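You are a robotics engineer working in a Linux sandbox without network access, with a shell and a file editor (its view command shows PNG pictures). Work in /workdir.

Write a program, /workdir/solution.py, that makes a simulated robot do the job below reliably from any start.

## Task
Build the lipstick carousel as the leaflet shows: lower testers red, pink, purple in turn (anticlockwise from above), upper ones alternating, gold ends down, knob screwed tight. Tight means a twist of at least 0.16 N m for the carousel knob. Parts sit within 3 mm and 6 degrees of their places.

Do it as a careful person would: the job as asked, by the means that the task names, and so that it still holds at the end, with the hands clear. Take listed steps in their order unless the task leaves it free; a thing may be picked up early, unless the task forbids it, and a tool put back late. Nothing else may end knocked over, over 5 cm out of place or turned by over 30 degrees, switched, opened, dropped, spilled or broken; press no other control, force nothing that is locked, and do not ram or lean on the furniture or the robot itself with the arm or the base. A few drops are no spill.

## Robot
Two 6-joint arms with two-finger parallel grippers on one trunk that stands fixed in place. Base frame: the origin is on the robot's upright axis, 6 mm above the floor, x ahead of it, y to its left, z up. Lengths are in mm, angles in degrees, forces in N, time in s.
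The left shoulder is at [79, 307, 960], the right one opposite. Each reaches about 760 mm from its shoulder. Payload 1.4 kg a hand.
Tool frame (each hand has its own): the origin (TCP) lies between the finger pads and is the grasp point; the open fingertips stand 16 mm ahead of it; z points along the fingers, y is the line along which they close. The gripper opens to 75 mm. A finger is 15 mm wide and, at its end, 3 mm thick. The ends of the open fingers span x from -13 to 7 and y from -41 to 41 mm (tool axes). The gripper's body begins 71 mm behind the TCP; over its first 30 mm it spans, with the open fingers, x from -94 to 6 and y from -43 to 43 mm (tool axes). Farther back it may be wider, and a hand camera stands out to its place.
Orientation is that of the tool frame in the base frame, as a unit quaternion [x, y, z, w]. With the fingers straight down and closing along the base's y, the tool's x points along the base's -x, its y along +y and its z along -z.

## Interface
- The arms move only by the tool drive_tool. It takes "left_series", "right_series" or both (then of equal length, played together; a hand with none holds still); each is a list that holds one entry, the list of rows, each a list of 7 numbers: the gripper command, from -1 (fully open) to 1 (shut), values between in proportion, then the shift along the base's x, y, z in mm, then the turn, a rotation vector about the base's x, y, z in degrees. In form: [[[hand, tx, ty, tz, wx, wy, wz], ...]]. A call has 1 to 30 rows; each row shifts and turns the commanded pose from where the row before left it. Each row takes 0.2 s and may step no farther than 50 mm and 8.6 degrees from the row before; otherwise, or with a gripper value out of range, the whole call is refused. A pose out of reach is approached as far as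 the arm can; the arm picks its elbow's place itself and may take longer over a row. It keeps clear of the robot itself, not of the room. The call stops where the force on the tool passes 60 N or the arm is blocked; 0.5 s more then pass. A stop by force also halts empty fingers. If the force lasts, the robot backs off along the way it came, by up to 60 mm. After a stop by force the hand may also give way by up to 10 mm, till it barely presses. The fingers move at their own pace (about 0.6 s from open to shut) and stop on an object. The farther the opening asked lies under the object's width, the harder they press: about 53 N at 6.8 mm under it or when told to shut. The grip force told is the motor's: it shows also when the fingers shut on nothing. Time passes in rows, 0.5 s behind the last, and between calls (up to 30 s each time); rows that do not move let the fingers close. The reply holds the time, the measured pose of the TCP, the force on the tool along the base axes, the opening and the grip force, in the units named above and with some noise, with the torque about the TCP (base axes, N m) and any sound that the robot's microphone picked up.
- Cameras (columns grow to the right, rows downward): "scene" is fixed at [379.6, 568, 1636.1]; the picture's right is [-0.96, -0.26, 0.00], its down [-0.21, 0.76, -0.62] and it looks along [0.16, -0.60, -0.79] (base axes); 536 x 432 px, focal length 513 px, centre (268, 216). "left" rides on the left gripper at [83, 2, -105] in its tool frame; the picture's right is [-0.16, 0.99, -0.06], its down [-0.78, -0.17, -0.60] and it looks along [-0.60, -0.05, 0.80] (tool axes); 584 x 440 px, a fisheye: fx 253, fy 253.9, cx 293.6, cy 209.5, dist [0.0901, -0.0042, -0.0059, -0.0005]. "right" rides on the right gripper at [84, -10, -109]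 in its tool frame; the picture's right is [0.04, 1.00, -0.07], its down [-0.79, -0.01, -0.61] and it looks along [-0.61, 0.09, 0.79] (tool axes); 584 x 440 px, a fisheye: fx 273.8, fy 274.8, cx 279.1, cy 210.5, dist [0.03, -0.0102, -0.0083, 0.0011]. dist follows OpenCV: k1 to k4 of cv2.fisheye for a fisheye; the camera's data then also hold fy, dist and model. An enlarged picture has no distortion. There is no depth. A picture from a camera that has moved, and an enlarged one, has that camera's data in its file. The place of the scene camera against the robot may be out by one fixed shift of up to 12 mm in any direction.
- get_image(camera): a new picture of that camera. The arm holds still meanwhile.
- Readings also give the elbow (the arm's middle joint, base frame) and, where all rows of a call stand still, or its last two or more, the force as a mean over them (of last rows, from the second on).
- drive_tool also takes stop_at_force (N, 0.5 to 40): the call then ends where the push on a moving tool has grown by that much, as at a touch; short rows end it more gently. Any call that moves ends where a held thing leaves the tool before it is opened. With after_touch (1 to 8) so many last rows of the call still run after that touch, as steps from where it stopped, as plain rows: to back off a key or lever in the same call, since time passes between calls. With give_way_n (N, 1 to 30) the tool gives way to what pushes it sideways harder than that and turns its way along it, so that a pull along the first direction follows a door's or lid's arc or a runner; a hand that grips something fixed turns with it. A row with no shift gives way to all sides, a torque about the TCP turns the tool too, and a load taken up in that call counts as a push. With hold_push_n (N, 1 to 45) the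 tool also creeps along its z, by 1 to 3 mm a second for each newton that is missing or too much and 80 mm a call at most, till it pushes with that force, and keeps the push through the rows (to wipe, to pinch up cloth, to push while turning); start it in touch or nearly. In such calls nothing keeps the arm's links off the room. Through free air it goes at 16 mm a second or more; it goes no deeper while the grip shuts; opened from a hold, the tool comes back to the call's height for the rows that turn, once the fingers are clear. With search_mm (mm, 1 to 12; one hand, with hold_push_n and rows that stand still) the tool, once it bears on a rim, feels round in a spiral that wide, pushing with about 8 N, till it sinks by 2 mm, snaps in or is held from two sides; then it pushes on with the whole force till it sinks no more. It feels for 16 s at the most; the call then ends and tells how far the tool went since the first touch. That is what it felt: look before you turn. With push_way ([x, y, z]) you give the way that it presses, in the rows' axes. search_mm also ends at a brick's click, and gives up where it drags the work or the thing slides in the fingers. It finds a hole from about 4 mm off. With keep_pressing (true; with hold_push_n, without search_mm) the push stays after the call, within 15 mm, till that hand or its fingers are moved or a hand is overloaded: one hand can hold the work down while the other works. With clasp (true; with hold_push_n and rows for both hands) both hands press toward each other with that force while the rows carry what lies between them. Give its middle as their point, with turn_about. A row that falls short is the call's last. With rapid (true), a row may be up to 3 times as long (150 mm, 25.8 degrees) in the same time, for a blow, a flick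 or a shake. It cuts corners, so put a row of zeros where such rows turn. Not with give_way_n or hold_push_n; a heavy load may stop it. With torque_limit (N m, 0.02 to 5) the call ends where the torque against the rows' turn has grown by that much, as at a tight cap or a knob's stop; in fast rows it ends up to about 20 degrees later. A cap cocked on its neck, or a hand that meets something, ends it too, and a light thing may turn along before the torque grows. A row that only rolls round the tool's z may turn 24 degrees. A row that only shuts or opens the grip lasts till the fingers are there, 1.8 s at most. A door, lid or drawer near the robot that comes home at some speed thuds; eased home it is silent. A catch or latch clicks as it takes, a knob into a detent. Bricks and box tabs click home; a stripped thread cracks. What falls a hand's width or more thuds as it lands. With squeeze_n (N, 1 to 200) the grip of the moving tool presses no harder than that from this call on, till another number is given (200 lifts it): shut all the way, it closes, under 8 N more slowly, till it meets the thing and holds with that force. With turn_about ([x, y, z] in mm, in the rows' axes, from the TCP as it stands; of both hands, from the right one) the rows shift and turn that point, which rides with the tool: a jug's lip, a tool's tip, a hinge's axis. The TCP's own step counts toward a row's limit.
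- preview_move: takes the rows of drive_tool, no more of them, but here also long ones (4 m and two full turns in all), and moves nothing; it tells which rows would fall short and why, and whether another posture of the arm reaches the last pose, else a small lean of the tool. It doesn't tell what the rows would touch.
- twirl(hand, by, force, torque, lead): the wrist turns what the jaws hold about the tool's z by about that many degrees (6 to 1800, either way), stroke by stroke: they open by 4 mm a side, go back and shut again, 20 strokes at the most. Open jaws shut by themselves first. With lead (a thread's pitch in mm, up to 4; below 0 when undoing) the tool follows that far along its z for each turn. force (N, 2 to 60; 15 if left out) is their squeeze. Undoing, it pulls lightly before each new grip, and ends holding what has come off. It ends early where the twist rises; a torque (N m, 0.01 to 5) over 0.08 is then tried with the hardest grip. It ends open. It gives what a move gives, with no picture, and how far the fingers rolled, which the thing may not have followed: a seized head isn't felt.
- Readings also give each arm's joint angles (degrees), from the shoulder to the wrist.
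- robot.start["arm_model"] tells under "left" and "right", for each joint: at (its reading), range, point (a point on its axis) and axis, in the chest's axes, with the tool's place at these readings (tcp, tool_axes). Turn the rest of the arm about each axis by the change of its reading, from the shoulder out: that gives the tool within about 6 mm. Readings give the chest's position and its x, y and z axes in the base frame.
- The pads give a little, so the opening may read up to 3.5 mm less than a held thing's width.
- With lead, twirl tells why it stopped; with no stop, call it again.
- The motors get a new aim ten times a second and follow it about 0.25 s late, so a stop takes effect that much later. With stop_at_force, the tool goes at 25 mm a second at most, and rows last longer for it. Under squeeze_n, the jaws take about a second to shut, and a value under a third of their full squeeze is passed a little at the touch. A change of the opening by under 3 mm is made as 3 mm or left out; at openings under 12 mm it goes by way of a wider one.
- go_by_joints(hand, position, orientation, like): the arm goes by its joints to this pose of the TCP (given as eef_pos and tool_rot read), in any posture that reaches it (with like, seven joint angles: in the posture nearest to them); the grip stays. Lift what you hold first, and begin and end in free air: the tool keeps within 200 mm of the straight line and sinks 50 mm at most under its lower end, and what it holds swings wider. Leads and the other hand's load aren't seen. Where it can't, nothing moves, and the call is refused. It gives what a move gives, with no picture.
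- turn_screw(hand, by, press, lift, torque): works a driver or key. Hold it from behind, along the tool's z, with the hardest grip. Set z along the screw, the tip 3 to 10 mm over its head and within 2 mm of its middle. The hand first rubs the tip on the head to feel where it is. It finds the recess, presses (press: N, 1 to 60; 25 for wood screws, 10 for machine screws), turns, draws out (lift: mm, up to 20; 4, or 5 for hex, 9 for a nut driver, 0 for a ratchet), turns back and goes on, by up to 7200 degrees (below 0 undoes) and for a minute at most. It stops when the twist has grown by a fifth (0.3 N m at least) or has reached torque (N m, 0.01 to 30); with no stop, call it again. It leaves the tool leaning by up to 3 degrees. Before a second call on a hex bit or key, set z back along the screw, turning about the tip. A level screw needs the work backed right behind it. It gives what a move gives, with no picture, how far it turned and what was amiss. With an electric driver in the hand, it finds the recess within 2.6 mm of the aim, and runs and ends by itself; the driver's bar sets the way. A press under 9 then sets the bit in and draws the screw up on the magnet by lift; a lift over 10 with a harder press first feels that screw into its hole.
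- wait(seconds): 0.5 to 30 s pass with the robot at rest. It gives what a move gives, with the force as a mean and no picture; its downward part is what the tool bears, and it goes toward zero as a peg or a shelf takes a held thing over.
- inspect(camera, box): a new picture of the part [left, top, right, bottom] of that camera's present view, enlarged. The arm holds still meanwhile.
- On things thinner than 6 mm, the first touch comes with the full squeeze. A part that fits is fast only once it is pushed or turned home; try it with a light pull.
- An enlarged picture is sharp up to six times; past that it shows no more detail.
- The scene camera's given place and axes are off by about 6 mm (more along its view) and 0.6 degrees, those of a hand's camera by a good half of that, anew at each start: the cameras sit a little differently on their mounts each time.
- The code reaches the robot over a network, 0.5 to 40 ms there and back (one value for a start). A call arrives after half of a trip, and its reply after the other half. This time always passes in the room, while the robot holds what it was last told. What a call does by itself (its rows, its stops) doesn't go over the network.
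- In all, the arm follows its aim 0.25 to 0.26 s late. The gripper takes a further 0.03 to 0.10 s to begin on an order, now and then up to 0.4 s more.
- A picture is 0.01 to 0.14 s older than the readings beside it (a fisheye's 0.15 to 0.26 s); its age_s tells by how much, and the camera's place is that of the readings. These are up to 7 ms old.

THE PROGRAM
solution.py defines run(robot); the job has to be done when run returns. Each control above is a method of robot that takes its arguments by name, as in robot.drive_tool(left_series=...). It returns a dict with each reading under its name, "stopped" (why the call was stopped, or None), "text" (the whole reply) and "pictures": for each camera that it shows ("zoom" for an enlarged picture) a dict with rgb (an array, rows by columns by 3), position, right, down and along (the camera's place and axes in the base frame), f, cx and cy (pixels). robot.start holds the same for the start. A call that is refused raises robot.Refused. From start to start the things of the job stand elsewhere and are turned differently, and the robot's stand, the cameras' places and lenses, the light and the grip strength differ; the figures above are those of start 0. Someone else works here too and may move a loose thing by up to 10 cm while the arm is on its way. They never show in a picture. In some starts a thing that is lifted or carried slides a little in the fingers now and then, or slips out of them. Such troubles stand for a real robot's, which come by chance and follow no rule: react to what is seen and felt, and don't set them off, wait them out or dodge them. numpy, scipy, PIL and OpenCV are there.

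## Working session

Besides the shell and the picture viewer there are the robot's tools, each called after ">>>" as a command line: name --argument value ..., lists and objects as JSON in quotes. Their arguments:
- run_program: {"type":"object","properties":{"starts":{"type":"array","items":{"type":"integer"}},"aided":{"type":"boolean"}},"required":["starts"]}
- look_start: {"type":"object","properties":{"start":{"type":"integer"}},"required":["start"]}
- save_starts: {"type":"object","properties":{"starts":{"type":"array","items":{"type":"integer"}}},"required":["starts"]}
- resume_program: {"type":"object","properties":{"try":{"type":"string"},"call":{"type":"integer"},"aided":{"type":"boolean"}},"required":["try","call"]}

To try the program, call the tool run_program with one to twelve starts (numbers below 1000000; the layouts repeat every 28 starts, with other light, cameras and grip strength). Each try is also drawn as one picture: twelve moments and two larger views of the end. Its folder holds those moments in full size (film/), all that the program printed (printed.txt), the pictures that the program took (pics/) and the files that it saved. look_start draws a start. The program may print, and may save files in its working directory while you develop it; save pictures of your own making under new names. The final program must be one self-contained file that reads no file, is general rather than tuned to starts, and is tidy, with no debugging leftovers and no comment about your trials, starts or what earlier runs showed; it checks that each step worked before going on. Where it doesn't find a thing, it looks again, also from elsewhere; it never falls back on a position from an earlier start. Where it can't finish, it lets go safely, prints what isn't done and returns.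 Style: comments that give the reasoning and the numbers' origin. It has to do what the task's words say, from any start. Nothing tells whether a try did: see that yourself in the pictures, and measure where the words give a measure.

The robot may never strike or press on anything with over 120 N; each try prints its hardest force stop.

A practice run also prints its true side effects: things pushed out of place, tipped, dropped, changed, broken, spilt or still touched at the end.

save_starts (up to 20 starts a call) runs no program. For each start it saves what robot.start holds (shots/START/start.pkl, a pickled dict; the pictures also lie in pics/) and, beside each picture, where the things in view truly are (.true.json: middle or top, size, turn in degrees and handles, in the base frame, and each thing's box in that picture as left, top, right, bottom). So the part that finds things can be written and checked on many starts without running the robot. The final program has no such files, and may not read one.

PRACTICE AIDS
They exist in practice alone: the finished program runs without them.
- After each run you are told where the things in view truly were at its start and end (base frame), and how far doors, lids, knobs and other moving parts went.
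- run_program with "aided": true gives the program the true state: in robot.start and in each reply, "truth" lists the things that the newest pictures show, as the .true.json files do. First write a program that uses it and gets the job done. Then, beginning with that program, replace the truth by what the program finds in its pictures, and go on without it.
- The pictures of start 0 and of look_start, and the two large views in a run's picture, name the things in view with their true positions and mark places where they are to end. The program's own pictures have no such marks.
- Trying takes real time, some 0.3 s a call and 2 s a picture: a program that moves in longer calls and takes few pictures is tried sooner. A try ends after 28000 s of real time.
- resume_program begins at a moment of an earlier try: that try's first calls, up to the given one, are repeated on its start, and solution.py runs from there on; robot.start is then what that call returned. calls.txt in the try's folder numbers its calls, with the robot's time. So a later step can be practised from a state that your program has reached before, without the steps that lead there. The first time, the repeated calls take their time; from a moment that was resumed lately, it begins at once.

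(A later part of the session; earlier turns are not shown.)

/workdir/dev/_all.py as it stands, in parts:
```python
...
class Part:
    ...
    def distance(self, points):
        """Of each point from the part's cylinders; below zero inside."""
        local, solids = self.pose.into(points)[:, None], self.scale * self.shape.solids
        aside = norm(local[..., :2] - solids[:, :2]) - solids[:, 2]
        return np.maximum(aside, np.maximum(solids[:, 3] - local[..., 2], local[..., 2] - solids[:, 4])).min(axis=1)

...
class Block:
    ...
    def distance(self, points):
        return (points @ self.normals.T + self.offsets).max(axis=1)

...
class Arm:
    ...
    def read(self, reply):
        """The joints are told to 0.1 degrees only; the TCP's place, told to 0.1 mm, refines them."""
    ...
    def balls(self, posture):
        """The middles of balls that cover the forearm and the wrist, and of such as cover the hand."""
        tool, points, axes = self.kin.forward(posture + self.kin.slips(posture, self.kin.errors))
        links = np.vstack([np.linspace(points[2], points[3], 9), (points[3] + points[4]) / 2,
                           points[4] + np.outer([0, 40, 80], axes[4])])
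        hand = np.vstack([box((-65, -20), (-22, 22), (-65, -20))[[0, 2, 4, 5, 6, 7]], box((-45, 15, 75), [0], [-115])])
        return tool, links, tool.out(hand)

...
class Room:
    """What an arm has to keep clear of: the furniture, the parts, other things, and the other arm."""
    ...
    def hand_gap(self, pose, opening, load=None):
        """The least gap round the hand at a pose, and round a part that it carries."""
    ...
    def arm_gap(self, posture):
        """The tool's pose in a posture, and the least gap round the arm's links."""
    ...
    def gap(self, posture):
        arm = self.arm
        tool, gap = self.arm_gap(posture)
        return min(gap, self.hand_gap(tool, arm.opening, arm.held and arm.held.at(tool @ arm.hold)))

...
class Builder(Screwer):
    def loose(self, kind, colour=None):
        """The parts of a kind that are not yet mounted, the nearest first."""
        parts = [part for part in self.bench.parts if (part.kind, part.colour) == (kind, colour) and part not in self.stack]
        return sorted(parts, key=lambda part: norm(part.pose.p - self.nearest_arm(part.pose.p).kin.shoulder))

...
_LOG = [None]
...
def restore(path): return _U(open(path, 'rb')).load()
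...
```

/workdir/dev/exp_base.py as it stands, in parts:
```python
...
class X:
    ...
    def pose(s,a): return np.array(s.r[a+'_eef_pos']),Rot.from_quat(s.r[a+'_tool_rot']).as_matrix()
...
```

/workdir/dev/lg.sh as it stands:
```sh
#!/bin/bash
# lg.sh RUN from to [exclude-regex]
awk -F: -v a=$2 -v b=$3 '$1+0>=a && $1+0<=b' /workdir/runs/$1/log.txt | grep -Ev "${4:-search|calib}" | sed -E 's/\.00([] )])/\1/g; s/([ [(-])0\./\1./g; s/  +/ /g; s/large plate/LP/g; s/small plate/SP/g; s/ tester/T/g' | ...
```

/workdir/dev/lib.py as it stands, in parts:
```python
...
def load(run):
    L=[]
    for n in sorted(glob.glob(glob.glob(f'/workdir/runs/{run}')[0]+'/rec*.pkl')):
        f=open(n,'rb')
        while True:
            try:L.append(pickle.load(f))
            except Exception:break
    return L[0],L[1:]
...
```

```bash
cd /workdir && cat src/85_knob* src/90_main*
```

```text
# --------------------------------------------------------------------------
# The knob
# --------------------------------------------------------------------------

TIGHT = 0.22            # N m: the task's 0.16, and 0.06 for the error of the torque reading
HOLD_DOWN = 20.0        # the loose foot turns along at 0.1 N m; each newton on it adds some 0.015 N m


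class Screwer(Fitter):
    """Screws the knob on.  No hand reaches it from straight above, so a tilted hand swings round it."""

    def sweep(self, arm, pose_at, most):
        """The headings, clockwise and 6 degrees apart, of the widest swing round the knob within reach."""
        ahead = bearing(self.foot.pose.p - arm.kin.shoulder)
        ends = []
        for sign in (1, -1):
            swing = 0
            while swing < most and arm.posture_for(pose_at(ahead + sign * (swing + 12)))[1] < 0.3:
                swing += 6
            ends.append(ahead + sign * swing)
        return np.arange(ends[0], ends[1] - 1, -6)

    def start_knob(self, arm):
        """Sets the knob on the thread and turns it until a light pull no longer lifts it."""
        knob = arm.held
        self.way_onto(arm, self.foot.top)
        headings = self.sweep(arm, lambda heading: carrying(arm.hold, self.foot.top, heading), 54)
        # Of the two ends, the one toward the onlooker is cut short: it would look along the same line, and be near.
        ahead = bearing(self.foot.pose.p - arm.kin.shoulder)
        headings = headings[(headings - ahead) * arm.sign > -25]
        headings = headings[headings - ahead < 25]
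        tip = self.enter(arm, self.stack[-1], self.foot.top, 2.8 * knob.scale, headings[0])
        poses = [carrying(arm.hold, tip - 4 * UP, heading) for heading in (headings[0], *headings)]
        arm.bear(poses, [2.0] * len(poses))
        low = knob.pose.p[2]
        arm.bear(poses[-1:] * 4, [0, -1.5, -3, -3])     # the carousel weighs 6 N; a free hand rises by 12 mm
        note(' pull', knob.pose.p[2] - low, arm.force)  #D
        if knob.pose.p[2] > low + 5:
            raise Trouble("the knob has not caught its thread")
        arm.bear(poses[-1:] * 2, [-1.5, 0])
        arm.held = None
        arm.set_fingers(width_of(knob) + SLACK)
        knob.pose = Pose(np.r_[self.foot.pose.p[:2], tip[2] - 4])
        self.stack.append(knob)

    def sight_knob(self, arm, knob):
        """Also measures the gap between the knob and the drum."""
        drum = self.stack[-2]
        twins = measure([arm.look(ball(drum.top, 40))],
                        {part: Belief(part.pose, 2, 1, 0.3) for part in (knob, drum)}, self.bench.parts)
        self.shift_stack(twins[knob].pose.p - knob.pose.p)
        knob.pose = Pose(twins[knob].pose.p)
        self.gap = (knob.pose.p[2] - twins[drum].top[2]) / knob.scale

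    def stroke(self, arm, knob, push):
        """Grips the knob anew and turns it on; with a push, only until it is tight.  Tells whether it got tight."""
        tilt = np.interp(norm((knob.pose.p - arm.kin.shoulder)[:2]), (540, 620), (50, 60))      # flatter reaches farther
        # Far round to the side, a push would load the wrist's weakest joint.
        headings = self.sweep(arm, lambda heading: gripping(knob, heading, tilt), 30 if push else 54)
        grip = gripping(knob, headings[0], tilt)
        if norm(grip.out(FINGERTIP) - arm.pose.out(FINGERTIP)) > 15:
            arm.set_fingers(width_of(knob) + SLACK)
            Room(self.bench, arm).travel(backed(grip))
            self.sight_knob(arm, knob)
        back = np.linspace(heading_of(arm.pose.R), headings[0], int(abs(heading_of(arm.pose.R) - headings[0]) / 6.8) + 2)
        arm.follow([gripping(knob, heading, tilt) for heading in back[1:]], 14)
        self.close_on(arm, knob, gripping(knob, headings[0], tilt).out(FINGERTIP) - knob.top, self.sight_knob,
                      200 if push else SQUEEZE)
        place, tight = knob.pose.p, False
        poses = [arm.pose.turned([0, 0, -angle], place) for angle in np.arange(0, np.ptp(headings) + 1, 3 if push else 6)]
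        if push:
            ramp = np.linspace(0, push, 7)
            arm.bear(poses[:1] * 7, ramp)
            before, flex = arm.torque[2], arm.pose.minus(poses[0])
            try:
                arm.bear(poses[1:], [push] * len(poses), torque_limit=TIGHT)
                self.twist = arm.torque[2] - before
                note(' pressed', arm.force, self.twist)  #D
                arm.bear(poses[-1:] * 7, ramp[::-1])
            except Stopped as stop:
                tight = "torque" in str(stop)
                # The robot's new command is the pose that it read under the push, when the links were bent.
                arm.command = arm.command.plus(flex)
                arm.bear([min(poses, key=lambda pose: abs(pose.minus(arm.pose)[5]))], [0])
        else:
            arm.bear(poses[1:], [0.5] * len(poses))
        note('STROKE', self.gap, push, tight, arm.force, arm.torque, knob_truth())  #D
        arm.held, knob.pose = None, Pose(place)
        arm.set_fingers(width_of(knob) + SLACK)
        return tight

    def tighten(self, arm, knob):
        """The knob meets the post's shoulder 2 mm over the drum; a free stroke takes it down by a third of a mm."""
        self.bench.retire(arm.other)
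        gaps, tights, push = [], [], HOLD_DOWN
        while not gaps or gaps[-1] > 3.2 and (len(gaps) < 7 or gaps[-7] - gaps[-1] > 0.5):
            self.stroke(arm, knob, 0.0)
            gaps.append(self.gap)
        # Over a long stroke the torque reading drifts, so a second one from a new grip has to confirm it.
        while tights[-2:] != [True, True]:
            if push > HOLD_DOWN + 12 or len(tights) > 16:
                raise Unfinished("the knob was not felt to be tight")
            self.twist = 0.0
            tights.append(self.stroke(arm, knob, push))
            push += 4 * (self.twist > 0.14)        # the foot has turned along
        arm.follow([backed(arm.pose)])
        if self.gap > 4.5:
            raise Unfinished("the knob is tight, but not down")


# --------------------------------------------------------------------------
# The job, step by step
# --------------------------------------------------------------------------

COLUMN = ("foot", "ring", "large plate", "spacer", "ring", "small plate", "drum", "knob")
COLOURS = {"large plate": ("red", "pink", "purple"), "small plate": ("brown", "orange")}    # anticlockwise


class Builder(Screwer):
    def loose(self, kind, colour=None):
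        """The parts of a kind that are not yet mounted, the nearest first."""
        parts = [part for part in self.bench.parts if (part.kind, part.colour) == (kind, colour) and part not in self.stack]
        return sorted(parts, key=lambda part: norm(part.pose.p - self.nearest_arm(part.pose.p).kin.shoulder))

    def holder(self):
        return next((arm for arm in self.bench.arms if arm.held), None)

    def nearest_arm(self, place):
        return min(self.bench.arms, key=lambda arm: norm(place - arm.kin.shoulder))

    def worth_later(self, part):
        """How well a part can be gripped when its turn comes; of the rings, the second one's turn."""
        before = COLUMN[:len(COLUMN) - COLUMN[::-1].index(part.kind)]
        gone = [other for other in self.bench.parts
                if other is not part and (other.kind in before or other.colour and "drum" in before)]
        return self.later(gone).plan(part, None)[0]

    def bring_nearer(self, part):
        self.part, (_, arm, grip) = part, self.plan(part, None)
        if not arm:
            return self.drag(part)
        self.pick(arm, part, grip)
        self.set_down(arm)
        self.sight_loose(arm, part)

    def first_rings(self):
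        """A ring that the carousel would cut off later goes on first."""
        rings = self.loose("ring")
        return [ring for ring in rings if not self.side and self.worth_later(ring) <= 0] or rings

    def clear_behind(self):
        """Parts that the growing carousel would cut off are fetched out while only the post is in the way."""
        for kind in COLUMN[3:]:
            for part in 4 * self.loose(kind):
                if self.worth_later(part) > 0:
                    break
                self.bring_nearer(part)

    def fetch(self, parts, seat):
        """Takes one of some like parts (rather an early one) so that it can go on a seat; gives the arm."""
        for _ in range(5):
            if self.holder():
                return self.holder()
            plans = [self.plan(part, seat) for part in parts]
            number = np.argmax([worth - 0.5 * rank for rank, (worth, _, _) in enumerate(plans)])
            self.part, (_, arm, grip) = parts[number], plans[number]
            if arm:
                self.pick(arm, self.part, grip)
            else:
                self.bring_nearer(self.part)
        raise Trouble(f"no good grip on the {self.part} was found")

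    def next_cup(self, plate, arm):
        """The cups are filled clockwise, and the plate is turned on so that the next one faces the arm."""
        count, near = len(plate.shape.cups), bearing(arm.kin.shoulder - self.foot.pose.p)

        def offset(number):
            return wrap(bearing(cup_of(plate, number) - plate.pose.p) - near)

        if not plate.riders:
            return min(range(count), key=lambda number: abs(offset(number) - 57 + 180 / count))
        number = (list(plate.riders)[-1] - 1) % count
        for _ in range(4):
            if abs(offset(number)) > 58 and not self.holder():
                self.swing(arm, plate, np.clip(35 - offset(number), -90, 90))
        return number

    def step(self):
        """Does the next thing that the leaflet shows; tells whether that was the last."""
        column = [part for part in self.stack if not part.colour]
        top, self.cup = column[-1], None
        self.part = self.holder() and self.holder().held
        if len(top.riders) < len(top.shape.cups):
            rack = np.mean([socket.pose.p for socket in self.loose("socket")], axis=0)
            self.cup = self.next_cup(top, self.nearest_arm(rack))
            colours = COLOURS[top.kind]
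            # The first tester sets where the order begins.
            first, colour = next(((number, rider.colour) for number, rider in top.riders.items()), (self.cup, colours[0]))
            colour = colours[(colours.index(colour) + self.cup - first) % len(colours)]
            self.put_in_cup(self.fetch(self.loose("tester", colour), cup_of(top, self.cup)), top, self.cup)
            top.riders[self.cup] = self.part
        elif top.kind == "drum":
            self.start_knob(self.fetch(self.loose("knob"), self.foot.top))
        elif top.kind == "knob":
            self.tighten(min(self.bench.arms, key=lambda arm: norm(arm.pose.p - top.pose.p)), top)
        elif top is self.foot:
            self.put_on_post(self.holder() or self.fetch(self.first_rings(), self.seat()))
        else:
            if len(column) == 2 and not self.holder():
                self.clear_behind()
            self.put_on_post(self.fetch(self.loose(COLUMN[len(column)]), self.seat()))
        return top.kind == "knob"

    def withdraw(self, arm):
        """Lifts the hand, with or without a part, out of whatever it was at."""
        if arm.held and not grips(arm, arm.held):
            arm.held = None
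        if arm.held:
            on_post = norm((arm.held.middle - self.foot.top)[:2]) < 15
            rise = self.foot.top[2] + 15 - arm.held.pose.p[2] if on_post else 25.0
        else:
            if arm.grip > 0.99:
                arm.set_fingers(width_of(self.part or self.stack[-1]) + SLACK)
            rise = 30.0 if Room(self.bench, arm).gap(arm.posture) < AMPLE else 0.0
        if rise > 0:
            arm.follow([arm.pose.shifted(rise * UP)], 6)

    def find_stack(self, views):
        """The carousel is known by its uppermost disc."""
        disc = (self.plates() or [self.foot])[-1]
        others = [part for part in self.bench.parts if part not in self.stack and part is not self.part]
        score, twin = self.bench.search(disc, views, others)
        note('stack', score, twin and twin.pose.minus(disc.pose))  #D
        if score > LIKELY:
            self.shift_stack(twin.pose.p - disc.pose.p)

    def recover(self, trouble, tries):
        """Gets clear, and finds out how things stand after a trouble."""
        bench, part = self.bench, self.part
        worker = min(bench.arms, key=lambda arm: norm(arm.pose.p - self.foot.top))
        at_seat = part and norm((part.pose.p - self.foot.pose.p)[:2]) < self.foot.radius
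        for arm in bench.arms:
            self.withdraw(arm)
        if self.holder() and (tries % 3 == 2 or isinstance(trouble, BadHold) or getattr(trouble, "part", None) is part):
            self.set_down(self.holder())
        elif at_seat and not self.holder() and part.kind != "knob":
            try:        # it may have slid home by itself
                self.verify(worker, part, cup_of(self.plates()[-1], self.cup) if part.colour else self.seat())
                if part.colour:
                    self.plates()[-1].riders[self.cup] = part
                return
            except Lost:
                pass
        if isinstance(trouble, Lost) or part and not self.holder():
            views = bench.steady_tour()
            self.find_stack(views)
            if part and not self.holder():
                bench.find_again(part, views, self.stack)
        for plate in self.plates()[-1:] if self.cup is not None or isinstance(trouble, Lost) else ():
            for arm in bench.arms:
                if not arm.held:
                    self.watch(arm)
            self.sight_plate(self.holder().other if self.holder() else worker, plate)
        if self.holder():
            self.watch(self.holder().other)

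    def build(self):
        done, tries, trouble = False, 0, None
        while not done:
            checkpoint(self)  #D
            count = len(self.stack)
            try:
                if trouble:
                    self.recover(trouble, tries - 1)
                trouble = None
                done = self.step()
            except Trouble as new:
                print(f"Trouble: {new}.")
                note('TROUBLE', new)  #D
                trouble, tries = new, tries + 1
            if len(self.stack) > count:
                tries = int(bool(trouble))
            if tries > 7:
                raise Unfinished(str(trouble))
            self.side = (0, 24, -24)[tries % 3]

    def to_do(self):
        left = [str(part) for part in self.bench.parts if part.kind != "socket" and part not in self.stack]
        return ", ".join([*left, "tightening the knob"])


def run(robot):
    bench, builder = Bench(robot), None
    try:
        bench.survey()
        builder = Builder(bench)
        builder.build()
    except (Trouble, Unfinished) as reason:
        print(f"Not finished, for {reason}. Still to do: {builder.to_do() if builder else 'everything'}.")
    for arm in bench.arms:
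        try:
            if builder:
                builder.withdraw(arm)
            if arm.held:
                builder.set_down(arm)
            bench.retire(arm)
        except Trouble as trouble:
            print(f"The {arm.side} hand stays where it is, for {trouble}.")
```

```bash
cd /workdir && ls runs | tail -20; ls runs/025_start65 | head -40; dev/lg.sh 025_start65 44 85 'search|calib|candidate|shade'; sed -n 48,58p runs/025_start65/calls.txt | cut -c1-300
```

```text
022_start56
022_start58
022_start61
022_start72
023_start56
023_start58
023_start61
023_start72
024_start56
024_start58
024_start61
024_start72
025_start57
025_start59
025_start60
025_start62
025_start63
025_start64
025_start65
025_start66
calls.txt
ck_124.pkl
ck_177.pkl
ck_212.pkl
ck_233.pkl
ck_272.pkl
ck_305.pkl
ck_341.pkl
ck_371.pkl
ck_398.pkl
ck_42.pkl
ck_425.pkl
ck_434.pkl
ck_438.pkl
ck_53.pkl
ck_532.pkl
ck_54.pkl
ck_560.pkl
ck_590.pkl
ck_628.pkl
ck_676.pkl
ck_704.pkl
ck_732.pkl
d_0047_0_ring.jpg
d_0051_0_ring.jpg
d_0101_0_ring.jpg
d_0103_0_ring.jpg
d_0108_0_ring_foot.jpg
d_0108_1_ring_foot.jpg
d_0111_0_ring_foot.jpg
d_0111_1_ring_foot.jpg
d_0114_0_ring_foot.jpg
d_0114_1_ring_foot.jpg
d_0117_0_ring_foot.jpg
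d_0117_1_ring_foot.jpg
d_0124_0_ring.jpg
d_0124_1_ring.jpg
d_0128_0_ring.jpg
d_0132_0_ring.jpg
d_0135_0_ring.jpg
46: move left 37 <[728.7 1.1 776.6] h35.2 t36.4> miss [-.30 .28 -.59 .22 -.46 -.05] F [-4.70 2.70 2.10] op .00
47: find ring .90 .96 .50 .81
47: meas ((ring [.49 1.89 -.34 .04 .01 -0])) (.97) [-0 -0 0 -0 -0 -0]
47: TRUTH ring (739 3 741) tilt 0 yaw -95 est-true [1.11 -.32 -.13] lean .04
48: move left 5 <[731.2 5.1 758.1] h35.3 t36.4> miss [0 .10 .06 -.05 -.22 -.05] F [-1.20 1 1.10] op .00
49: move left 22 <[678.3 61.1 755.5] h36.2 t36.0> miss [-.54 .24 .90 2.19 -.86 -1.32] F [3.40 -3.50 .10] op .00
50: move left 4 <[677.7 61.9 774.9] h35.9 t35.8> miss [-.35 -.39 .48 -.26 -.41 -.54] F [1.80 -2.20 -1.80] op .00
51: find ring .89 .99 .50 .81
51: meas ((ring [15.27 -26 .37 .09 .15 -0])) (.99) [-0 0 -0 0 0 0]
51: TRUTH ring (704 36 741) tilt 0 yaw -99 est-true [-1.35 .83 .24] lean .17
51: plan ring [702.64 36.83 736.62] 3.26 left <[696.2 38.5 753.5] h-14.3 t50.0>
53: STOP left stopped in row 12 (left hand): the arm was blocked (hand on something outside); the commanded pose is now the measured one <[668.4 33.3 803.1] h-.7 t49.3> [-10.30 -2.70 -1.80]
53: TROUBLE the left arm stopped: stopped in row 12 (left hand): the arm was blocked (hand on something outside); the commanded pose is now the measured one
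53: CHECKPOINT 115.30
54: STOP left stopped in row 1 (left hand): the arm was blocked (forearm on something outside); the commanded pose is now the measured one <[671.9 31.3 805.6] h-.5 t49.0> [1.50 -.60 .40]
54: TROUBLE the left arm stopped: stopped in row 1 (left hand): the arm was blocked (forearm on something outside); the commanded pose is now the measured one
54: CHECKPOINT 116.00
55: move left 23 <[ 335.8 311.7 1026.5] h-.6 t9.4> miss [.09 .47 -1.29 .20 -.31 .74] F [.40 .70 0] op 48.80
56: move right 22 <[ 241.3 -471.5 1002.2] h-.3 t10.3> miss [-0 -.05 .53 .02 -.15 -.31] F [.60 .50 0] op 74.90
58: move left 6 <[ 350. 281.8 1040.2] h-24.9 t15.3> miss [.11 .43 -.39 .41 -.42 .07] F [-.10 .80 -.20] op 48.80
61: move left 8 <[ 400.2 151.1 1028.2] h-30.2 t15.1> miss [.16 .29 -.80 .63 .08 .32] F [-1 .10 -.50] op 74.90
63: move left 7 <[ 402.4 90.2 1030.4] h0.0 t22.1> miss [.24 -.38 .57 -.07 .10 .22] F [-1.30 .40 -1.40] op 74.90
65: move left 7 <[ 449.4 131.1 1031.1] h-14.8 t40.1> miss [.12 .28 -.08 -.11 0 -.16] F [.50 .20 .60] op 74.90
67: move left 10 <[ 450.4 240.6 1029.4] h19.7 t22.0> miss [-.06 -.27 .23 -.15 -.28 .33] F [-1.50 -.10 -.50] op 74.90
69: move left 11 <[451.1 400.1 997.7] h-9.8 t19.9> miss [-.04 -.31 -.10 .31 -.09 -.22] F [-1.50 -.40 0] op 74.90
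71: move left 9 <[519.4 380.4 950.9] h-49.9 t25.0> miss [.10 .02 .17 -.28 .08 -.04] F [-1.20 -.10 -.70] op 74.90
73: move left 7 <[560.4 321.3 931.1] h-69.9 t32.0> miss [.15 -.45 1.06 -.75 .04 .01] F [-4.30 -1.60 -1.50] op 74.90
75: move left 8 <[588.9 309.4 927.2] h-25.2 t27.8> miss [-.04 .08 -.73 .41 .13 .09] F [-.40 -1.10 .20] op 74.90
77: move left 14 <[ 340.6 309.5 1030.9] h-.1 t10.3> miss [.06 .10 .10 .07 .32 .13] F [1 -.30 .10] op 74.90
78: move right 12 <[ 350. -282.2 1039. ] h24.6 t14.4> miss [.27 -.44 .24 -.36 -.31 -.04] F [.50 -.80 -.50] op 74.90
80: move right 8 <[ 400.8 -151.8 1029.2] h29.8 t15.0> miss [.24 .07 -.28 .22 -.10 .08] F [-1 -1.10 -.40] op 74.90
82: move right 7 <[ 402.2 -89.7 1030.4] h0.0 t21.9> miss [.10 -.68 1.05 -.47 -.07 .17] F [-.40 -.10 .60] op 74.90
84: move right 7 <[ 448.7 -131.8 1031. ] h14.7 t39.8> miss [-.03 .18 .13 -.57 -.46 -.10] F [.60 -.20 -.40] op 74.90
48 103.6 s drive_tool
49 108.8 s drive_tool
50 110.3 s drive_tool
51 110.3 s inspect
52 112.3 s drive_tool
53 115.3 s drive_tool
54 116.0 s drive_tool
55 121.4 s drive_tool
56 126.6 s drive_tool
57 126.6 s get_image
58 128.6 s drive_tool
```

```bash
cd /workdir && cat dev/hooks.py dev/rec.py dev/lib.py dev/ed.py dev/st.py
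```

```text
# ---------------- development hooks (not in the final program) ----------------
_LOG = [None]
def _fmt(a):
    if isinstance(a, (float, np.floating)): return '%.2f' % a
    if isinstance(a, Pose): return '<%s h%.1f t%.1f>' % (np.round(a.p, 1), heading_of(a.R), tilt_of(a.R))
    if isinstance(a, (tuple, list)): return '(' + ' '.join(map(_fmt, a)) + ')'
    if isinstance(a, np.ndarray): return '[' + ' '.join('%.2f' % v for v in a.ravel()) + ']'
    return str(a)
def note(*a):
    r = globals().get('REC')
    if _LOG[0] is not False: print(('%d:' % r.n) if r else '', *map(_fmt, a), file=_LOG[0], flush=True)
def draw(view,sightings,text='',k=1,gamma=0.75):
    im=cv2.resize((255*(view.rgb[:,:,::-1]/255)**gamma).astype(np.uint8),None,fx=k,fy=k,interpolation=cv2.INTER_CUBIC)
    for s in sightings:
        if not len(s.points) or s.view is not view: continue
        px=view.project(s.places());ok=(s.strength>0)&(np.abs(s.misses())<1.8*s.tolerance)
        for p,o in zip(px,ok): cv2.circle(im,tuple(int(v) for v in np.clip(((p+.5)*k-.5)*16,-1e6,1e6)),18,(0,255,0) if o else (255,80,0),-1,cv2.LINE_AA,4)
    im=np.ascontiguousarray(im[::-1,::-1])
    cv2.putText(im,text,(3,20),0,0.7,(0,0,0),4);cv2.putText(im,text,(3,20),0,0.7,(0,255,255),2)
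    return im
def show(tag, views, sightings):
    r = globals().get('REC')
    if r:
        for i, v in enumerate(views):
            cv2.imwrite('d_%04d_%d_%s.jpg' % (r.n, i, tag.replace(' ', '_')), draw(v, sightings, '%d %s' % (r.n, tag)))
_KN={'carousel foot':'foot','thrust ring':'ring','large carousel plate':'large plate','small carousel plate':'small plate','spacer tube':'spacer','sign drum':'drum','carousel knob':'knob'}
def check(*parts):
    r = globals().get('REC')
    for p in parts:
        c = [t for t in (getattr(r, 'truth', None) or []) if _KN.get(t['name'], t['name'].replace('lipstick ', '')) == str(p)]
        if c:
            t = min(c, key=lambda t: norm(p.middle - t['centre']))
            note('     TRUTH', p, t['centre'], 'tilt', t['tilt'], 'yaw', t['yaw'], 'est-true', p.middle - t['centre'], 'lean', p.lean)
import pickle as _pkl
class _P(_pkl.Pickler):
    def persistent_id(s, o):
        if isinstance(o, type) and globals().get(o.__name__) is o and o.__module__ == __name__: return 'c:' + o.__name__
        if o is globals().get('REC', 0.5): return 'robot'
        if isinstance(o, Shape): return 's:' + [k for k, v in SHAPES.items() if v is o][0]
class _U(_pkl.Unpickler):
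    def persistent_load(s, k): return globals().get('REC') if k == 'robot' else SHAPES[k[2:]] if k[0] == 's' else globals()[k[2:]]
def checkpoint(b):
    r = globals().get('REC')
    if r:
        with open('ck_%d.pkl' % r.n, 'wb') as f: _P(f).dump(b)
        note('CHECKPOINT', r.last['clock'])
def restore(path): return _U(open(path, 'rb')).load()
def knob_truth():
    d = {t['name']: t for t in getattr(globals().get('REC'), 'last', {}).get('truth', [])}
    f, n = d.get('carousel foot'), d.get('carousel knob')
    return (f['centre'], f['yaw'], f['tilt'], 'rel', (n['yaw'] - f['yaw']) % 360) if f and n else ''


# ---------------- development recorder (not in the final program) ----------------
import pickle as _pk, time as _tm, traceback as _tb
np.set_printoptions(precision=2, suppress=True, linewidth=170)
class _Rec:
    def __init__(s, robot):
        s._r = robot; s.start = robot.start; s.Refused = robot.Refused; s.n = 0
        s.f = open('rec.pkl', 'wb'); _pk.dump(dict(robot.start), s.f); s.last = robot.start
    def __getattr__(s, name):
        fn = getattr(s._r, name)
        def call(**k):
            r = fn(**k); s.n += 1
            if name not in ('inspect','get_image'): s.last = r
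            else: s.truth = r.get('truth')
            if 'heard' in r['text']: note('HEARD', r['text'].split('heard')[1][:60].strip(), {k: v for k, v in r.items() if 'hear' in k or 'sound' in k})
            _pk.dump((name, k, dict(r)), s.f); s.f.flush()
            if s.f.tell() > 35e6: s.f = open('rec_%04d.pkl' % s.n, 'wb')
            return r
        return call
_run = run
def run(robot):
    global REC
    _LOG[0] = open('log.txt', 'w'); REC = _Rec(robot); t = _tm.time(); c = _tm.process_time()
    try: _run(REC)
    except Exception: note(_tb.format_exc()); print(_tb.format_exc().strip().split('\n')[-1])
    import resource; print('real %.0f cpu %.0f MB %d' % (_tm.time() - t, _tm.process_time() - c, resource.getrusage(0).ru_maxrss / 1000))
import os
os.environ['OPENBLAS_NUM_THREADS']='1'
import glob,os,sys
_src=''.join(open(f).read() for f in sorted(glob.glob('/workdir/src/[0-9]*.py'))+['/workdir/dev/hooks.py'])
if open('/workdir/dev/_all.py').read()!=_src:
    _t='/workdir/dev/_all%d'%os.getpid();open(_t,'w').write(_src);os.replace(_t,'/workdir/dev/_all.py')
from _all import *
import _all as S
import pickle,json,time
np.set_printoptions(precision=2,suppress=True,linewidth=160)
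def truth(s):
    T={}
    for c in('scene','left','right'):
        for t in json.load(open(f'/workdir/shots/{s}/pics/000_{c}.true.json'))['things']:
            T[(t['name'],tuple(t['centre']))]=t
    return list(T.values())
def mont(ims,n,path='/workdir/dev/a.png',sz=None):
    H=max(i.shape[0] for i in ims);W=max(i.shape[1] for i in ims);o=[]
    for i in ims:
        c=np.zeros((H,W,3),np.uint8);c[:i.shape[0],:i.shape[1]]=i
        if sz: c=cv2.resize(c,(sz,sz*H//W),interpolation=cv2.INTER_AREA)
        o.append(c)
    while len(o)%n:o.append(np.zeros_like(o[0]))
    cv2.imwrite(path,np.vstack([np.hstack(o[i:i+n]) for i in range(0,len(o),n)]))
def rd_of(l,play=0):
    a=l['cam'];r=l['r'];return Reading(Pose(r[a+'_eef_pos'],Rotation.from_quat(r[a+'_tool_rot']).as_matrix()),np.array(r[a+'_joint angles'])[JOINTS],play,r[a+'_opening'])
def cam_of(p): return Pose(p['position'],turn(turn_of(np.c_[p['right'],p['down'],p['along']])))
def load(run):
    L=[]
    for n in sorted(glob.glob(glob.glob(f'/workdir/runs/{run}')[0]+'/rec*.pkl')):
        f=open(n,'rb')
        while True:
            try:L.append(pickle.load(f))
            except Exception:break
    return L[0],L[1:]
def survey_views(run,n=None):
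    "rebuild the views of a recorded run"
    st,L=load(run)
    class R: start=st
    rb=R();B=Bench(rb);V=[]
    for name,k,r in L:
        if name=='inspect':
            if k['camera']=='scene': continue
            rb.inspect=lambda **k:r;a=getattr(B,k['camera']);V.append(a.look(a.camera.out([[0,0,1]])))
            if len(V)==n:break
        elif name!='get_image':
            for a in B.arms:a.read(r)
    return st,B,V
KN={'carousel foot':'foot','thrust ring':'ring','large carousel plate':'large plate','small carousel plate':'small plate','spacer tube':'spacer','sign drum':'drum','carousel knob':'knob'}
def tname(t): return KN.get(t['name'],t['name'].replace('lipstick ',''))
def compare(B,T,quiet=False):
    P=[];Q=[];miss=[]
    for t in T:
        c=[p for p in B.parts if str(p)==tname(t) and norm(p.middle-t['centre'])<32]
        if c:P.append(c[0].middle);Q.append(t['centre'])
        else: miss.append((tname(t),t['centre']))
    P=np.array(P);Q=np.array(Q);p=P-P.mean(0);q=Q-Q.mean(0);R=Rotation.align_vectors(p,q)[0];q=R.apply(q);k=(p*q).sum()/(q*q).sum()
    return f"shift {P.mean(0)-Q.mean(0)} turn {R.as_rotvec(degrees=True)} stretch {k:.4f} res {(p-k*q).std(0)} MISS {miss}"
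def measures(run):
    "recorded measure() calls, rebuilt with the present classes"
    T,out=pickle.load(open('/tmp/m_%s.pkl'%run,'rb'))
    for e in out:
        parts=[]
        for d in e['parts']:
            p=Part(d['kind'],Pose(*d['pose']),d['scale'],d['colour']);p.sunk=d['sunk'];parts.append(p)
        views=[]
        for d in e['views']:
            v=View(d['pic'],Pose(*d['pose']),d['gains'],[HandAt(HandShape(Pose(*m)),Pose(*p),o) for m,p,o in d['hands']]);v.spread=d['spread'];views.append(v)
        B={}
        for i,(p,steps) in e['beliefs'].items():
            b=Belief(Pose(*p),1,1);b.steps=steps;B[parts[i]]=b
        yield e,views,B,parts
import glob
def sub(name,*pairs):
    p=glob.glob('/workdir/src/%s*.py'%name)[0] if not name.startswith('/') else name
    s=open(p).read()
    for a,b in zip(pairs[::2],pairs[1::2]):
        assert s.count(a)>=1,('missing',a)
        s=s.replace(a,b)
    open(p,'w').write(s)
def cut(name,a,b,new):
    p=glob.glob('/workdir/src/%s*.py'%name)[0];s=open(p).read();i=s.index(a);j=s.index(b,i+1) if b else len(s)
    open(p,'w').write(s[:i]+new+s[j:])
# per-run statistics: st.py RUNGLOB
import sys,glob,re
for d in sorted(glob.glob('/workdir/runs/'+sys.argv[1])):
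    o=[];e=g=0;cur='';lo=[]
    for l in open(d+'/log.txt'):
        if ' enter ' in l:e+=1
        if 'grip miss' in l:g+=1
        m=re.match(r'(\d+):    find (.*) [-\d.]+ [-\d.]+ [-\d.]+ ([-\d.]+)',l)
        if m and float(m[3])<.55:lo.append('%s@%s'%(m[2].split()[0][:3],m[1]))
        if ': put ' in l:cur=l.split()[2][:3]
        if 'TROUBLE' in l:o.append('!%s'%l.split(':')[0])
        if 'CHECKPOINT' in l and (e or g):o.append('%s %d/%d'%(cur,g,e));e=g=0
    print(d[-11:],' '.join(o),'| weak',len(lo),' '.join(lo[:int((sys.argv+['6'])[2])]))
```

```bash
cd /workdir && ls runs/025_start65 | grep -v -E '^(ck_|d_)'; ls runs/025_start65/film runs/025_start65/pics | head -50; cat runs/025_start65/printed.txt; dev/lg.sh 025_start65 96 102 'candidate|shade|move'; cat > dev/t40.py <<'E'
from lib import *
st,L=load('025_start65')
for i in (0,2,44,45,46,47,48,49,50,51,52,53,54,55,56):
    n,k,r=L[i]
    print(i+1,n,[(t['name'][:14],t['centre'],t['tilt']) for t in r.get('truth',[]) if 'foot' in t['name'] or 'ring' in t['name']])
print(L[52][2]['text'])
E
cd dev && python t40.py
```

```text
calls.txt
film
film.png
log.txt
pics
printed.txt
rec.pkl
rec_0079.pkl
rec_0163.pkl
rec_0232.pkl
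rec_0313.pkl
rec_0388.pkl
rec_0470.pkl
rec_0539.pkl
rec_0611.pkl
rec_0686.pkl
rec_0776.pkl
solution.py
runs/025_start65/film:
00_0s.png
01_39s.png
02_99s.png
03_159s.png
04_214s.png
05_306s.png
06_425s.png
07_591s.png
08_733s.png
09_908s.png
10_1068s.png
11_1233s.png

runs/025_start65/pics:
000_left.json
000_left.png
000_right.json
000_right.png
000_scene.json
000_scene.png
003_scene.json
003_scene.png
005_zoom.json
005_zoom.png
007_zoom.json
007_zoom.png
010_zoom.json
010_zoom.png
012_zoom.json
012_zoom.png
014_zoom.json
014_zoom.png
017_zoom.json
017_zoom.png
019_zoom.json
019_zoom.png
021_zoom.json
021_zoom.png
024_zoom.json
024_zoom.png
028_zoom.json
028_zoom.png
030_zoom.json
030_zoom.png
032_zoom.json
032_zoom.png
035_zoom.json
035_zoom.png
037_zoom.json
Trouble: the left arm stopped: stopped in row 12 (left hand): the arm was blocked (hand on something outside); the commanded pose is now the measured one.
Trouble: the left arm stopped: stopped in row 1 (left hand): the arm was blocked (forearm on something outside); the commanded pose is now the measured one.
Trouble: the left arm has no clear way.
Trouble: the small plate is not seen where it should be.
real 2052 cpu 135 MB 553
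97: overview change .03 .05
97: stack .66 [-50.57 90.48 .62 0 0 0]
97: again ring .57 [705.39 35.37 736.14]
97: plan ring [711.34 304.32 736.44] 3.23 left <[705.6 307.8 753.3] h-31.6 t50.0>
97: plan ring [705.39 35.37 736.14] -20 None None
101: find ring .86 .92 .50 .78
101: meas ((ring [-4.38 4.02 -.31 .13 .08 -0])) (.92) [0 -0 0 -0 -0 -0]
101: TRUTH ring (708 306 741) tilt 0 yaw -83 est-true [-1.04 2.33 -.26] lean .16
1 drive_tool [('carousel foot', [571.0, -7.0, 850.0], 0), ('thrust ring', [739.0, 3.0, 741.0], 0), ('thrust ring', [708.0, 306.0, 741.0], 0)]
3 get_image [('carousel foot', [571.0, -7.0, 850.0], 0), ('thrust ring', [739.0, 3.0, 741.0], 0), ('thrust ring', [708.0, 306.0, 741.0], 0)]
45 drive_tool [('carousel foot', [571.0, -7.0, 850.0], 0), ('thrust ring', [739.0, 3.0, 741.0], 0), ('thrust ring', [708.0, 306.0, 741.0], 0)]
46 drive_tool [('carousel foot', [571.0, -7.0, 850.0], 0), ('thrust ring', [739.0, 3.0, 741.0], 0), ('thrust ring', [708.0, 306.0, 741.0], 0)]
47 inspect [('carousel foot', [571.0, -7.0, 850.0], 0), ('thrust ring', [739.0, 3.0, 741.0], 0), ('thrust ring', [708.0, 306.0, 741.0], 0)]
48 drive_tool [('carousel foot', [571.0, -7.0, 850.0], 0), ('thrust ring', [739.0, 3.0, 741.0], 0), ('thrust ring', [708.0, 306.0, 741.0], 0)]
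49 drive_tool [('carousel foot', [536.0, 31.0, 850.0], 0), ('thrust ring', [704.0, 36.0, 741.0], 0), ('thrust ring', [708.0, 306.0, 741.0], 0)]
50 drive_tool [('carousel foot', [534.0, 33.0, 850.0], 0), ('thrust ring', [704.0, 36.0, 741.0], 0), ('thrust ring', [708.0, 306.0, 741.0], 0)]
51 inspect [('carousel foot', [534.0, 33.0, 850.0], 0), ('thrust ring', [704.0, 36.0, 741.0], 0), ('thrust ring', [708.0, 306.0, 741.0], 0)]
52 drive_tool [('carousel foot', [534.0, 33.0, 850.0], 0), ('thrust ring', [704.0, 36.0, 741.0], 0), ('thrust ring', [708.0, 306.0, 741.0], 0)]
53 drive_tool [('carousel foot', [534.0, 58.0, 852.0], 2), ('thrust ring', [704.0, 36.0, 741.0], 0), ('thrust ring', [708.0, 306.0, 741.0], 0)]
54 drive_tool [('carousel foot', [535.0, 59.0, 852.0], 2), ('thrust ring', [704.0, 36.0, 741.0], 0), ('thrust ring', [708.0, 306.0, 741.0], 0)]
55 drive_tool [('carousel foot', [519.0, 79.0, 852.0], 2), ('thrust ring', [704.0, 36.0, 741.0], 0), ('thrust ring', [708.0, 306.0, 741.0], 0)]
56 drive_tool [('carousel foot', [519.0, 79.0, 852.0], 2), ('thrust ring', [704.0, 36.0, 741.0], 0), ('thrust ring', [708.0, 306.0, 741.0], 0)]
57 get_image [('carousel foot', [519.0, 79.0, 852.0], 2), ('thrust ring', [704.0, 36.0, 741.0], 0), ('thrust ring', [708.0, 306.0, 741.0], 0)]
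clock: 115.3
left_eef_pos: [663.7, 23.2, 824.0]
left_tool_rot: [-0.072, 0.878, -0.167, 0.443]
left_ft_force: [-10.3, -2.7, -1.8]
left_torque: [0.03, -0.66, 0.75]
left_opening: 48.8
left_grasp_force: 0.1
left_joint angles: [24.5, 61.3, 0.0, 65.0, -2.5, 97.1, 30.0]
left_elbow: [288.9, 196.0, 1086.9]
right_eef_pos: [493.9, -185.8, 975.7]
right_tool_rot: [-0.524, 0.769, 0.179, 0.321]
right_ft_force: [-0.2, 0.2, 0.3]
right_torque: [-0.01, 0.0, 0.02]
right_opening: 74.9
right_grasp_force: 0.1
right_joint angles: [6.2, 20.1, 0.0, 87.0, 46.0, 54.9, -53.7]
right_elbow: [170.0, -287.9, 1208.1]
left joints allow a turn about the tool's z of: [150.0, -80.0]
the left wrist leant on something, up to 86 N
chest position: [0.0, -0.1, 959.9]
chest axes: [[1.0, 0.0, 0.0], [0.0, 1.0, 0.0], [0.0, 0.0, 1.0]]
hardest press of base, trunk or arm so far: 80 N
stops so far: 1
stopped in row 12 (left hand): the arm was blocked (hand on something outside); the commanded pose is now the measured one
```

```bash
cd /workdir/dev && cat > t41.py <<'E'
from lib import *
S._LOG[0]=False
b=restore('/workdir/runs/025_start65/ck_42.pkl');B=b.bench;a=B.left
st,L=load('025_start65')
print('foot',B.foot.pose.p,B.foot.top)
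ps=[]
for i in (45,47,48,49):
    a.read(L[i][2]);B.right.read(L[i][2])
    tool,links,hand=a.balls(a.posture)
    ps.append(a.posture)
    print(i+1,a.posture,tool.p)
    print(links[7:])
    print(Room(B,a).gap(a.posture))
for s in np.linspace(0,1,6):
    p=ps[1]*(1-s)+ps[2]*s
    tool,links,hand=a.balls(p)
    print(s,Room(B,a).arm_gap(p)[1],B.foot.distance(links).round(0),Room(B,a,b.loose('ring')).hand_gap(tool,0))
E
python t41.py; python - <<'E'
import cv2
ims=[cv2.imread('/workdir/runs/025_start65/film/%s.png'%n) for n in ('02_99s','03_159s')]
import numpy as np
cv2.imwrite('/workdir/dev/a.png',np.hstack(ims));print(ims[0].shape)
E
```

```text
foot [572.57  -7.15 736.88] [572.47  -7.22 960.07]
46 [ 23.95  80.77  41.62  -6.88 101.21  72.3 ] [728.67   1.04 776.62]
[[517.91 103.95 921.21]
 [546.07  91.9  913.71]
 [584.61  75.46 911.87]
 [623.14  59.01 910.02]
 [641.83  51.01 944.47]
 [660.52  43.02 978.92]]
13.101650492511789
48 [ 23.4   84.87  37.5   -7.19 100.8   72.1 ] [731.24   5.12 758.14]
[[519.73 107.54 901.99]
 [547.98  95.72 894.47]
 [586.65  79.58 892.78]
 [625.32  63.44 891.09]
 [643.96  55.64 925.61]
 [662.6   47.85 960.13]]
2.934085792233221
49 [ 20.39  65.81  81.41 -31.9   98.31  71.5 ] [678.28  61.12 755.47]
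[[470.1  155.82 911.26]
 [492.76 147.85 890.82]
 [532.31 134.   889.38]
 [571.87 120.14 887.94]
 [590.74 113.51 922.58]
 [609.6  106.89 957.23]]
3.7684253966092394
50 [ 20.16  62.53  82.42 -29.29  97.71  71.  ] [677.68  61.94 774.87]
[[470.13 157.24 931.21]
 [493.52 149.1  911.68]
 [533.11 135.38 909.98]
 [572.7  121.65 908.27]
 [591.79 115.01 942.79]
 [610.88 108.37 977.31]]
14.0
0.0 40.974213743973934 [249. 220. 194. 186. 173. 164. 145. 121. 101.  83.  83.  90. 100.] 6.774954155898833
0.2 48.79299898919034 [251. 222. 207. 197. 180. 170. 153. 130. 110.  92.  90.  96. 105.] 5.398437780127637
0.4 55.046099483065476 [253. 235. 222. 209. 190. 177. 162. 141. 121. 102.  96. 100. 107.] 3.842431823332735
0.6000000000000001 60.84386598076351 [269. 254. 238. 221. 200. 184. 169. 153. 135. 113. 103. 103. 108.] -3.1587071682019996
0.8 66.99970294199728 [289. 271. 253. 231. 210. 192. 173. 155. 137. 126. 111. 109. 110.] 2.0766360658293195
1.0 74.00214634919425 [308. 287. 265. 244. 222. 201. 181. 162. 144. 136. 122. 117. 115.] 3.7684253966092394
(400, 640, 3)
```

View /workdir/dev/a.png

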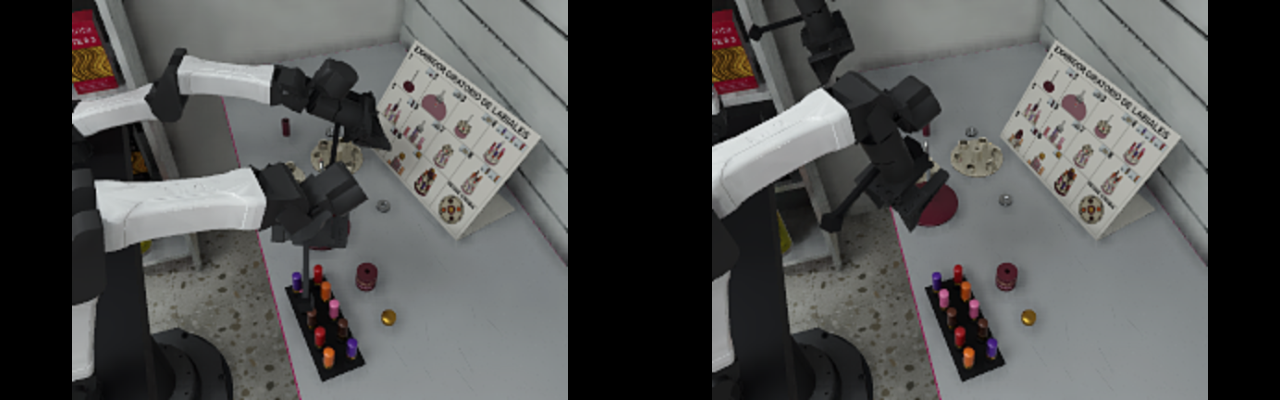

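```bash
cd /workdir && dev/lg.sh 025_start59 224 231; dev/lg.sh 025_start62 257 264; dev/lg.sh 025_start65 425 440; ls runs/025_start59/d_02[23]* runs/025_start62/d_026* runs/025_start65/d_043*
```

```text
225: find redT .90 .76 .84 .85
225: find redT .90 .89 .55 .81
225: meas ((redT [.54 .73 .08 .20 .38 0])) (.74 .85) [-.28 -.46 -.15 -.05 .04 -.03]
225: TRUTH redT (516 -29 811) tilt 0 yaw -79 est-true [-.66 .45 -1.43] lean .42
225: CHECKPOINT 296.60
225: plan purpleT [495.76 -367.50 748.70] 5.92 right <[ 489.9 -366.7 816.8] h-8.8 t45.0>
227: move right 17 <[ 459.2 -362.9 849. ] h-8.7 t45.1> miss [.06 -.08 .19 -.05 -.09 .31] F [-.60 -.50 .80] op 33.30
228: find purpleT .89 .77 .52 .77
228: meas ((purpleT [-.83 -2.54 -1.33 -1.64 -.10 -0])) (.78) [0 0 0 0 -0 0]
228: TRUTH purpleT (495 -368 783) tilt 0 yaw -92 est-true [-.13 -1.04 -.44] lean 1.64
229: move right 5 <[ 489.4 -366.9 814.9] h-8.7 t45.2> miss [-.11 -.06 -.23 .44 -.07 .10] F [-3.50 .10 1] op 33.30
230: find purpleT .89 .65 0 .48
230: TROUBLE the purpleT is not seen where it should be
230: CHECKPOINT 303.80
231: move right 6 <[ 489.8 -367. 846.3] h-8.8 t45.4> miss [-.09 .20 -.02 .04 .01 -.09] F [-.50 .10 -.50] op 33.30
258: find LP .76 .80 1 .82
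258: find LP .76 .64 .87 .76
258: meas ((LP [.68 -.66 1.92 .01 .03 -3.12])) (.78 .70) [-.54 -3.11 .30 -.20 -.10 -.27]
258: plate suits [7.02 .95 0 6.04 .95 0]
258: plan pinkT [539.18 -197.67 752.93] 6 right <[ 533.4 -198.7 818. ] h12.1 t45.0>
260: move right 13 <[ 501.6 -205.8 849.7] h12.1 t45.0> miss [-0 .14 -.25 .16 -.08 .19] F [.30 .10 -.50] op 31.30
261: find pinkT .81 .77 .17 .59
261: meas ((pinkT [.94 .94 .26 .09 1.49 0])) (.77) [-0 -0 -0 -0 0 -0]
261: TRUTH pinkT (535 -197 787) tilt 0 yaw -11 est-true [5.99 .22 -.67] lean 1.50
262: move right 5 <[ 536.1 -198.5 817.3] h12.1 t45.1> miss [.11 -.01 -.38 .54 .20 .06] F [-.90 -.40 1.50] op 31.30
263: find pinkT .75 .72 0 .45
263: TROUBLE the pinkT is not seen where it should be
263: CHECKPOINT 337.40
264: move right 6 <[ 534.8 -198.5 848. ] h12.1 t45.3> miss [-.03 .36 -.43 .16 -.02 -.02] F [-.30 -.30 -.60] op 31.30
425: find ring .77 .96 .50 .75
425: find ring .80 .92 .52 .76
425: meas ((ring [-1.87 2.80 3.11 1.95 .15 0])) (.96 .92) [1.18 5.05 -1.12 -.22 .09 .08]
425: TRUTH ring (520 78 861) tilt 2 yaw -77 est-true [-.66 .41 -.49] lean 1.96
425: CHECKPOINT 593.00
425: plan SP [523.87 169.03 736.46] 4.08 left <[522.9 174.3 775.8] h-79.8 t45.0>
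427: move left 18 <[518.5 204. 808.2] h-79.9 t45.3> miss [.12 -.36 .70 -.46 .31 -.03] F [.60 -.20 -.40] op 42.50
428: find SP .90 .85 .98 .91
428: meas ((SP [-3.10 23.27 -.18 .25 .16 -.29])) (.80) [0 -0 0 -0 -0 0]
428: TRUTH SP (521 192 755) tilt 0 yaw -90 est-true [-.18 .22 -.26] lean .29
429: move left 5 <[518.6 197.3 776. ] h-79.8 t45.3> miss [.09 .09 -.18 -.14 .34 .05] F [.90 .40 1] op 42.50
430: find SP .80 .81 .99 .85
430: meas ((SP [.50 1.55 -.10 .32 .19 .15])) (.82) [-0 -0 0 -0 -0 -0]
430: TRUTH SP (521 192 755) tilt 0 yaw -90 est-true [.34 1.74 -.36] lean .37
430: grip miss [-1.29 2.21 -.49]
431: move left 1 <[519.8 197.8 777. ] h-79.8 t45.1> miss [.10 .02 .27 -.62 .45 .10] F [-.90 .60 -.60] op 42.50
432: find SP .82 .65 .97 .81
432: meas ((SP [-.06 .77 .65 .16 .06 .02])) (.70) [0 -0 -0 0 -0 -0]
432: TRUTH SP (521 192 755) tilt 0 yaw -90 est-true [.23 2.57 .29] lean .17
432: grip miss [-1.90 .90 -.84]
433: gripped 28.50 28.72
434: move left 6 <[513.1 199.5 791.5] h-80.2 t43.7> miss [-.28 -1.79 -.23 -.48 -.85 .74] F [.60 -.90 -4.80] op 27.70
434: put SP (-25.73 0 0)
434: TROUBLE the left arm has no clear way
434: CHECKPOINT 606.70
435: move left 5 <[517.2 199.6 824.5] h-80.3 t43.6> miss [.13 .82 .58 -.35 -.29 .13] F [.80 -.30 -.90] op 27.30
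435: put SP (-1.73 0 0)
436: move left 27 <[ 503.8 91.1 1023.6] h-1.7 t43.0> miss [-.30 .60 2.29 -6.13 -1.63 1.24] F [-5.90 2.10 3.20] op 27.30
438: find SP .16 .12 .50 .20
438: find SP .05 .10 .42 .10
438: TROUBLE the SP is not seen where it should be
438: CHECKPOINT 615.90
439: move left 5 <[ 505.3 88.4 1033.6] h-2.2 t41.7> miss [-.07 -1.25 -1.06 1 .46 .04] F [-2.30 .60 -1.30] op 27.30
439: set down SP <[556.7 261.8 776.8] h-28.6 t45.2>
440: move left 20 <[565.2 250.6 815. ] h-28.8 t48.7> miss [.30 .41 .81 1.51 3.47 -3.15] F [-1.40 -.20 -1] op 27.30
runs/025_start59/d_0220_0_red_tester_large_plate.jpg
runs/025_start59/d_0220_1_red_tester_large_plate.jpg
runs/025_start59/d_0225_0_red_tester.jpg
runs/025_start59/d_0225_1_red_tester.jpg
runs/025_start59/d_0228_0_purple_tester.jpg
runs/025_start59/d_0230_0_lost_purple_tester.jpg
runs/025_start62/d_0261_0_pink_tester.jpg
runs/025_start62/d_0263_0_lost_pink_tester.jpg
runs/025_start65/d_0430_0_small_plate.jpg
runs/025_start65/d_0432_0_small_plate.jpg
runs/025_start65/d_0438_0_lost_small_plate.jpg
runs/025_start65/d_0438_1_lost_small_plate.jpg
```

```bash
cd /workdir/dev && cat > m.py <<'E'
# m.py cols size file...   montage
import sys,glob,cv2,numpy as np
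n,sz=int(sys.argv[1]),int(sys.argv[2]);o=[]
for g in sys.argv[3:]:
    for f in sorted(glob.glob('/workdir/runs/'+g)):
        i=cv2.imread(f);k=sz/max(i.shape[:2]);i=cv2.resize(i,None,fx=k,fy=k,interpolation=cv2.INTER_AREA);o.append(i)
H=max(i.shape[0] for i in o);W=max(i.shape[1] for i in o)
o=[cv2.copyMakeBorder(i,0,H-i.shape[0],0,W-i.shape[1],0) for i in o]
while len(o)%n:o.append(0*o[0])
cv2.imwrite('/workdir/dev/a.png',np.vstack([np.hstack(o[i:i+n]) for i in range(0,len(o),n)]))
E
python m.py 3 440 '025_start59/d_0228*' '025_start59/d_0230*' '025_start62/d_026[13]*' '025_start65/d_0438*'
```

```text
(no output)
```

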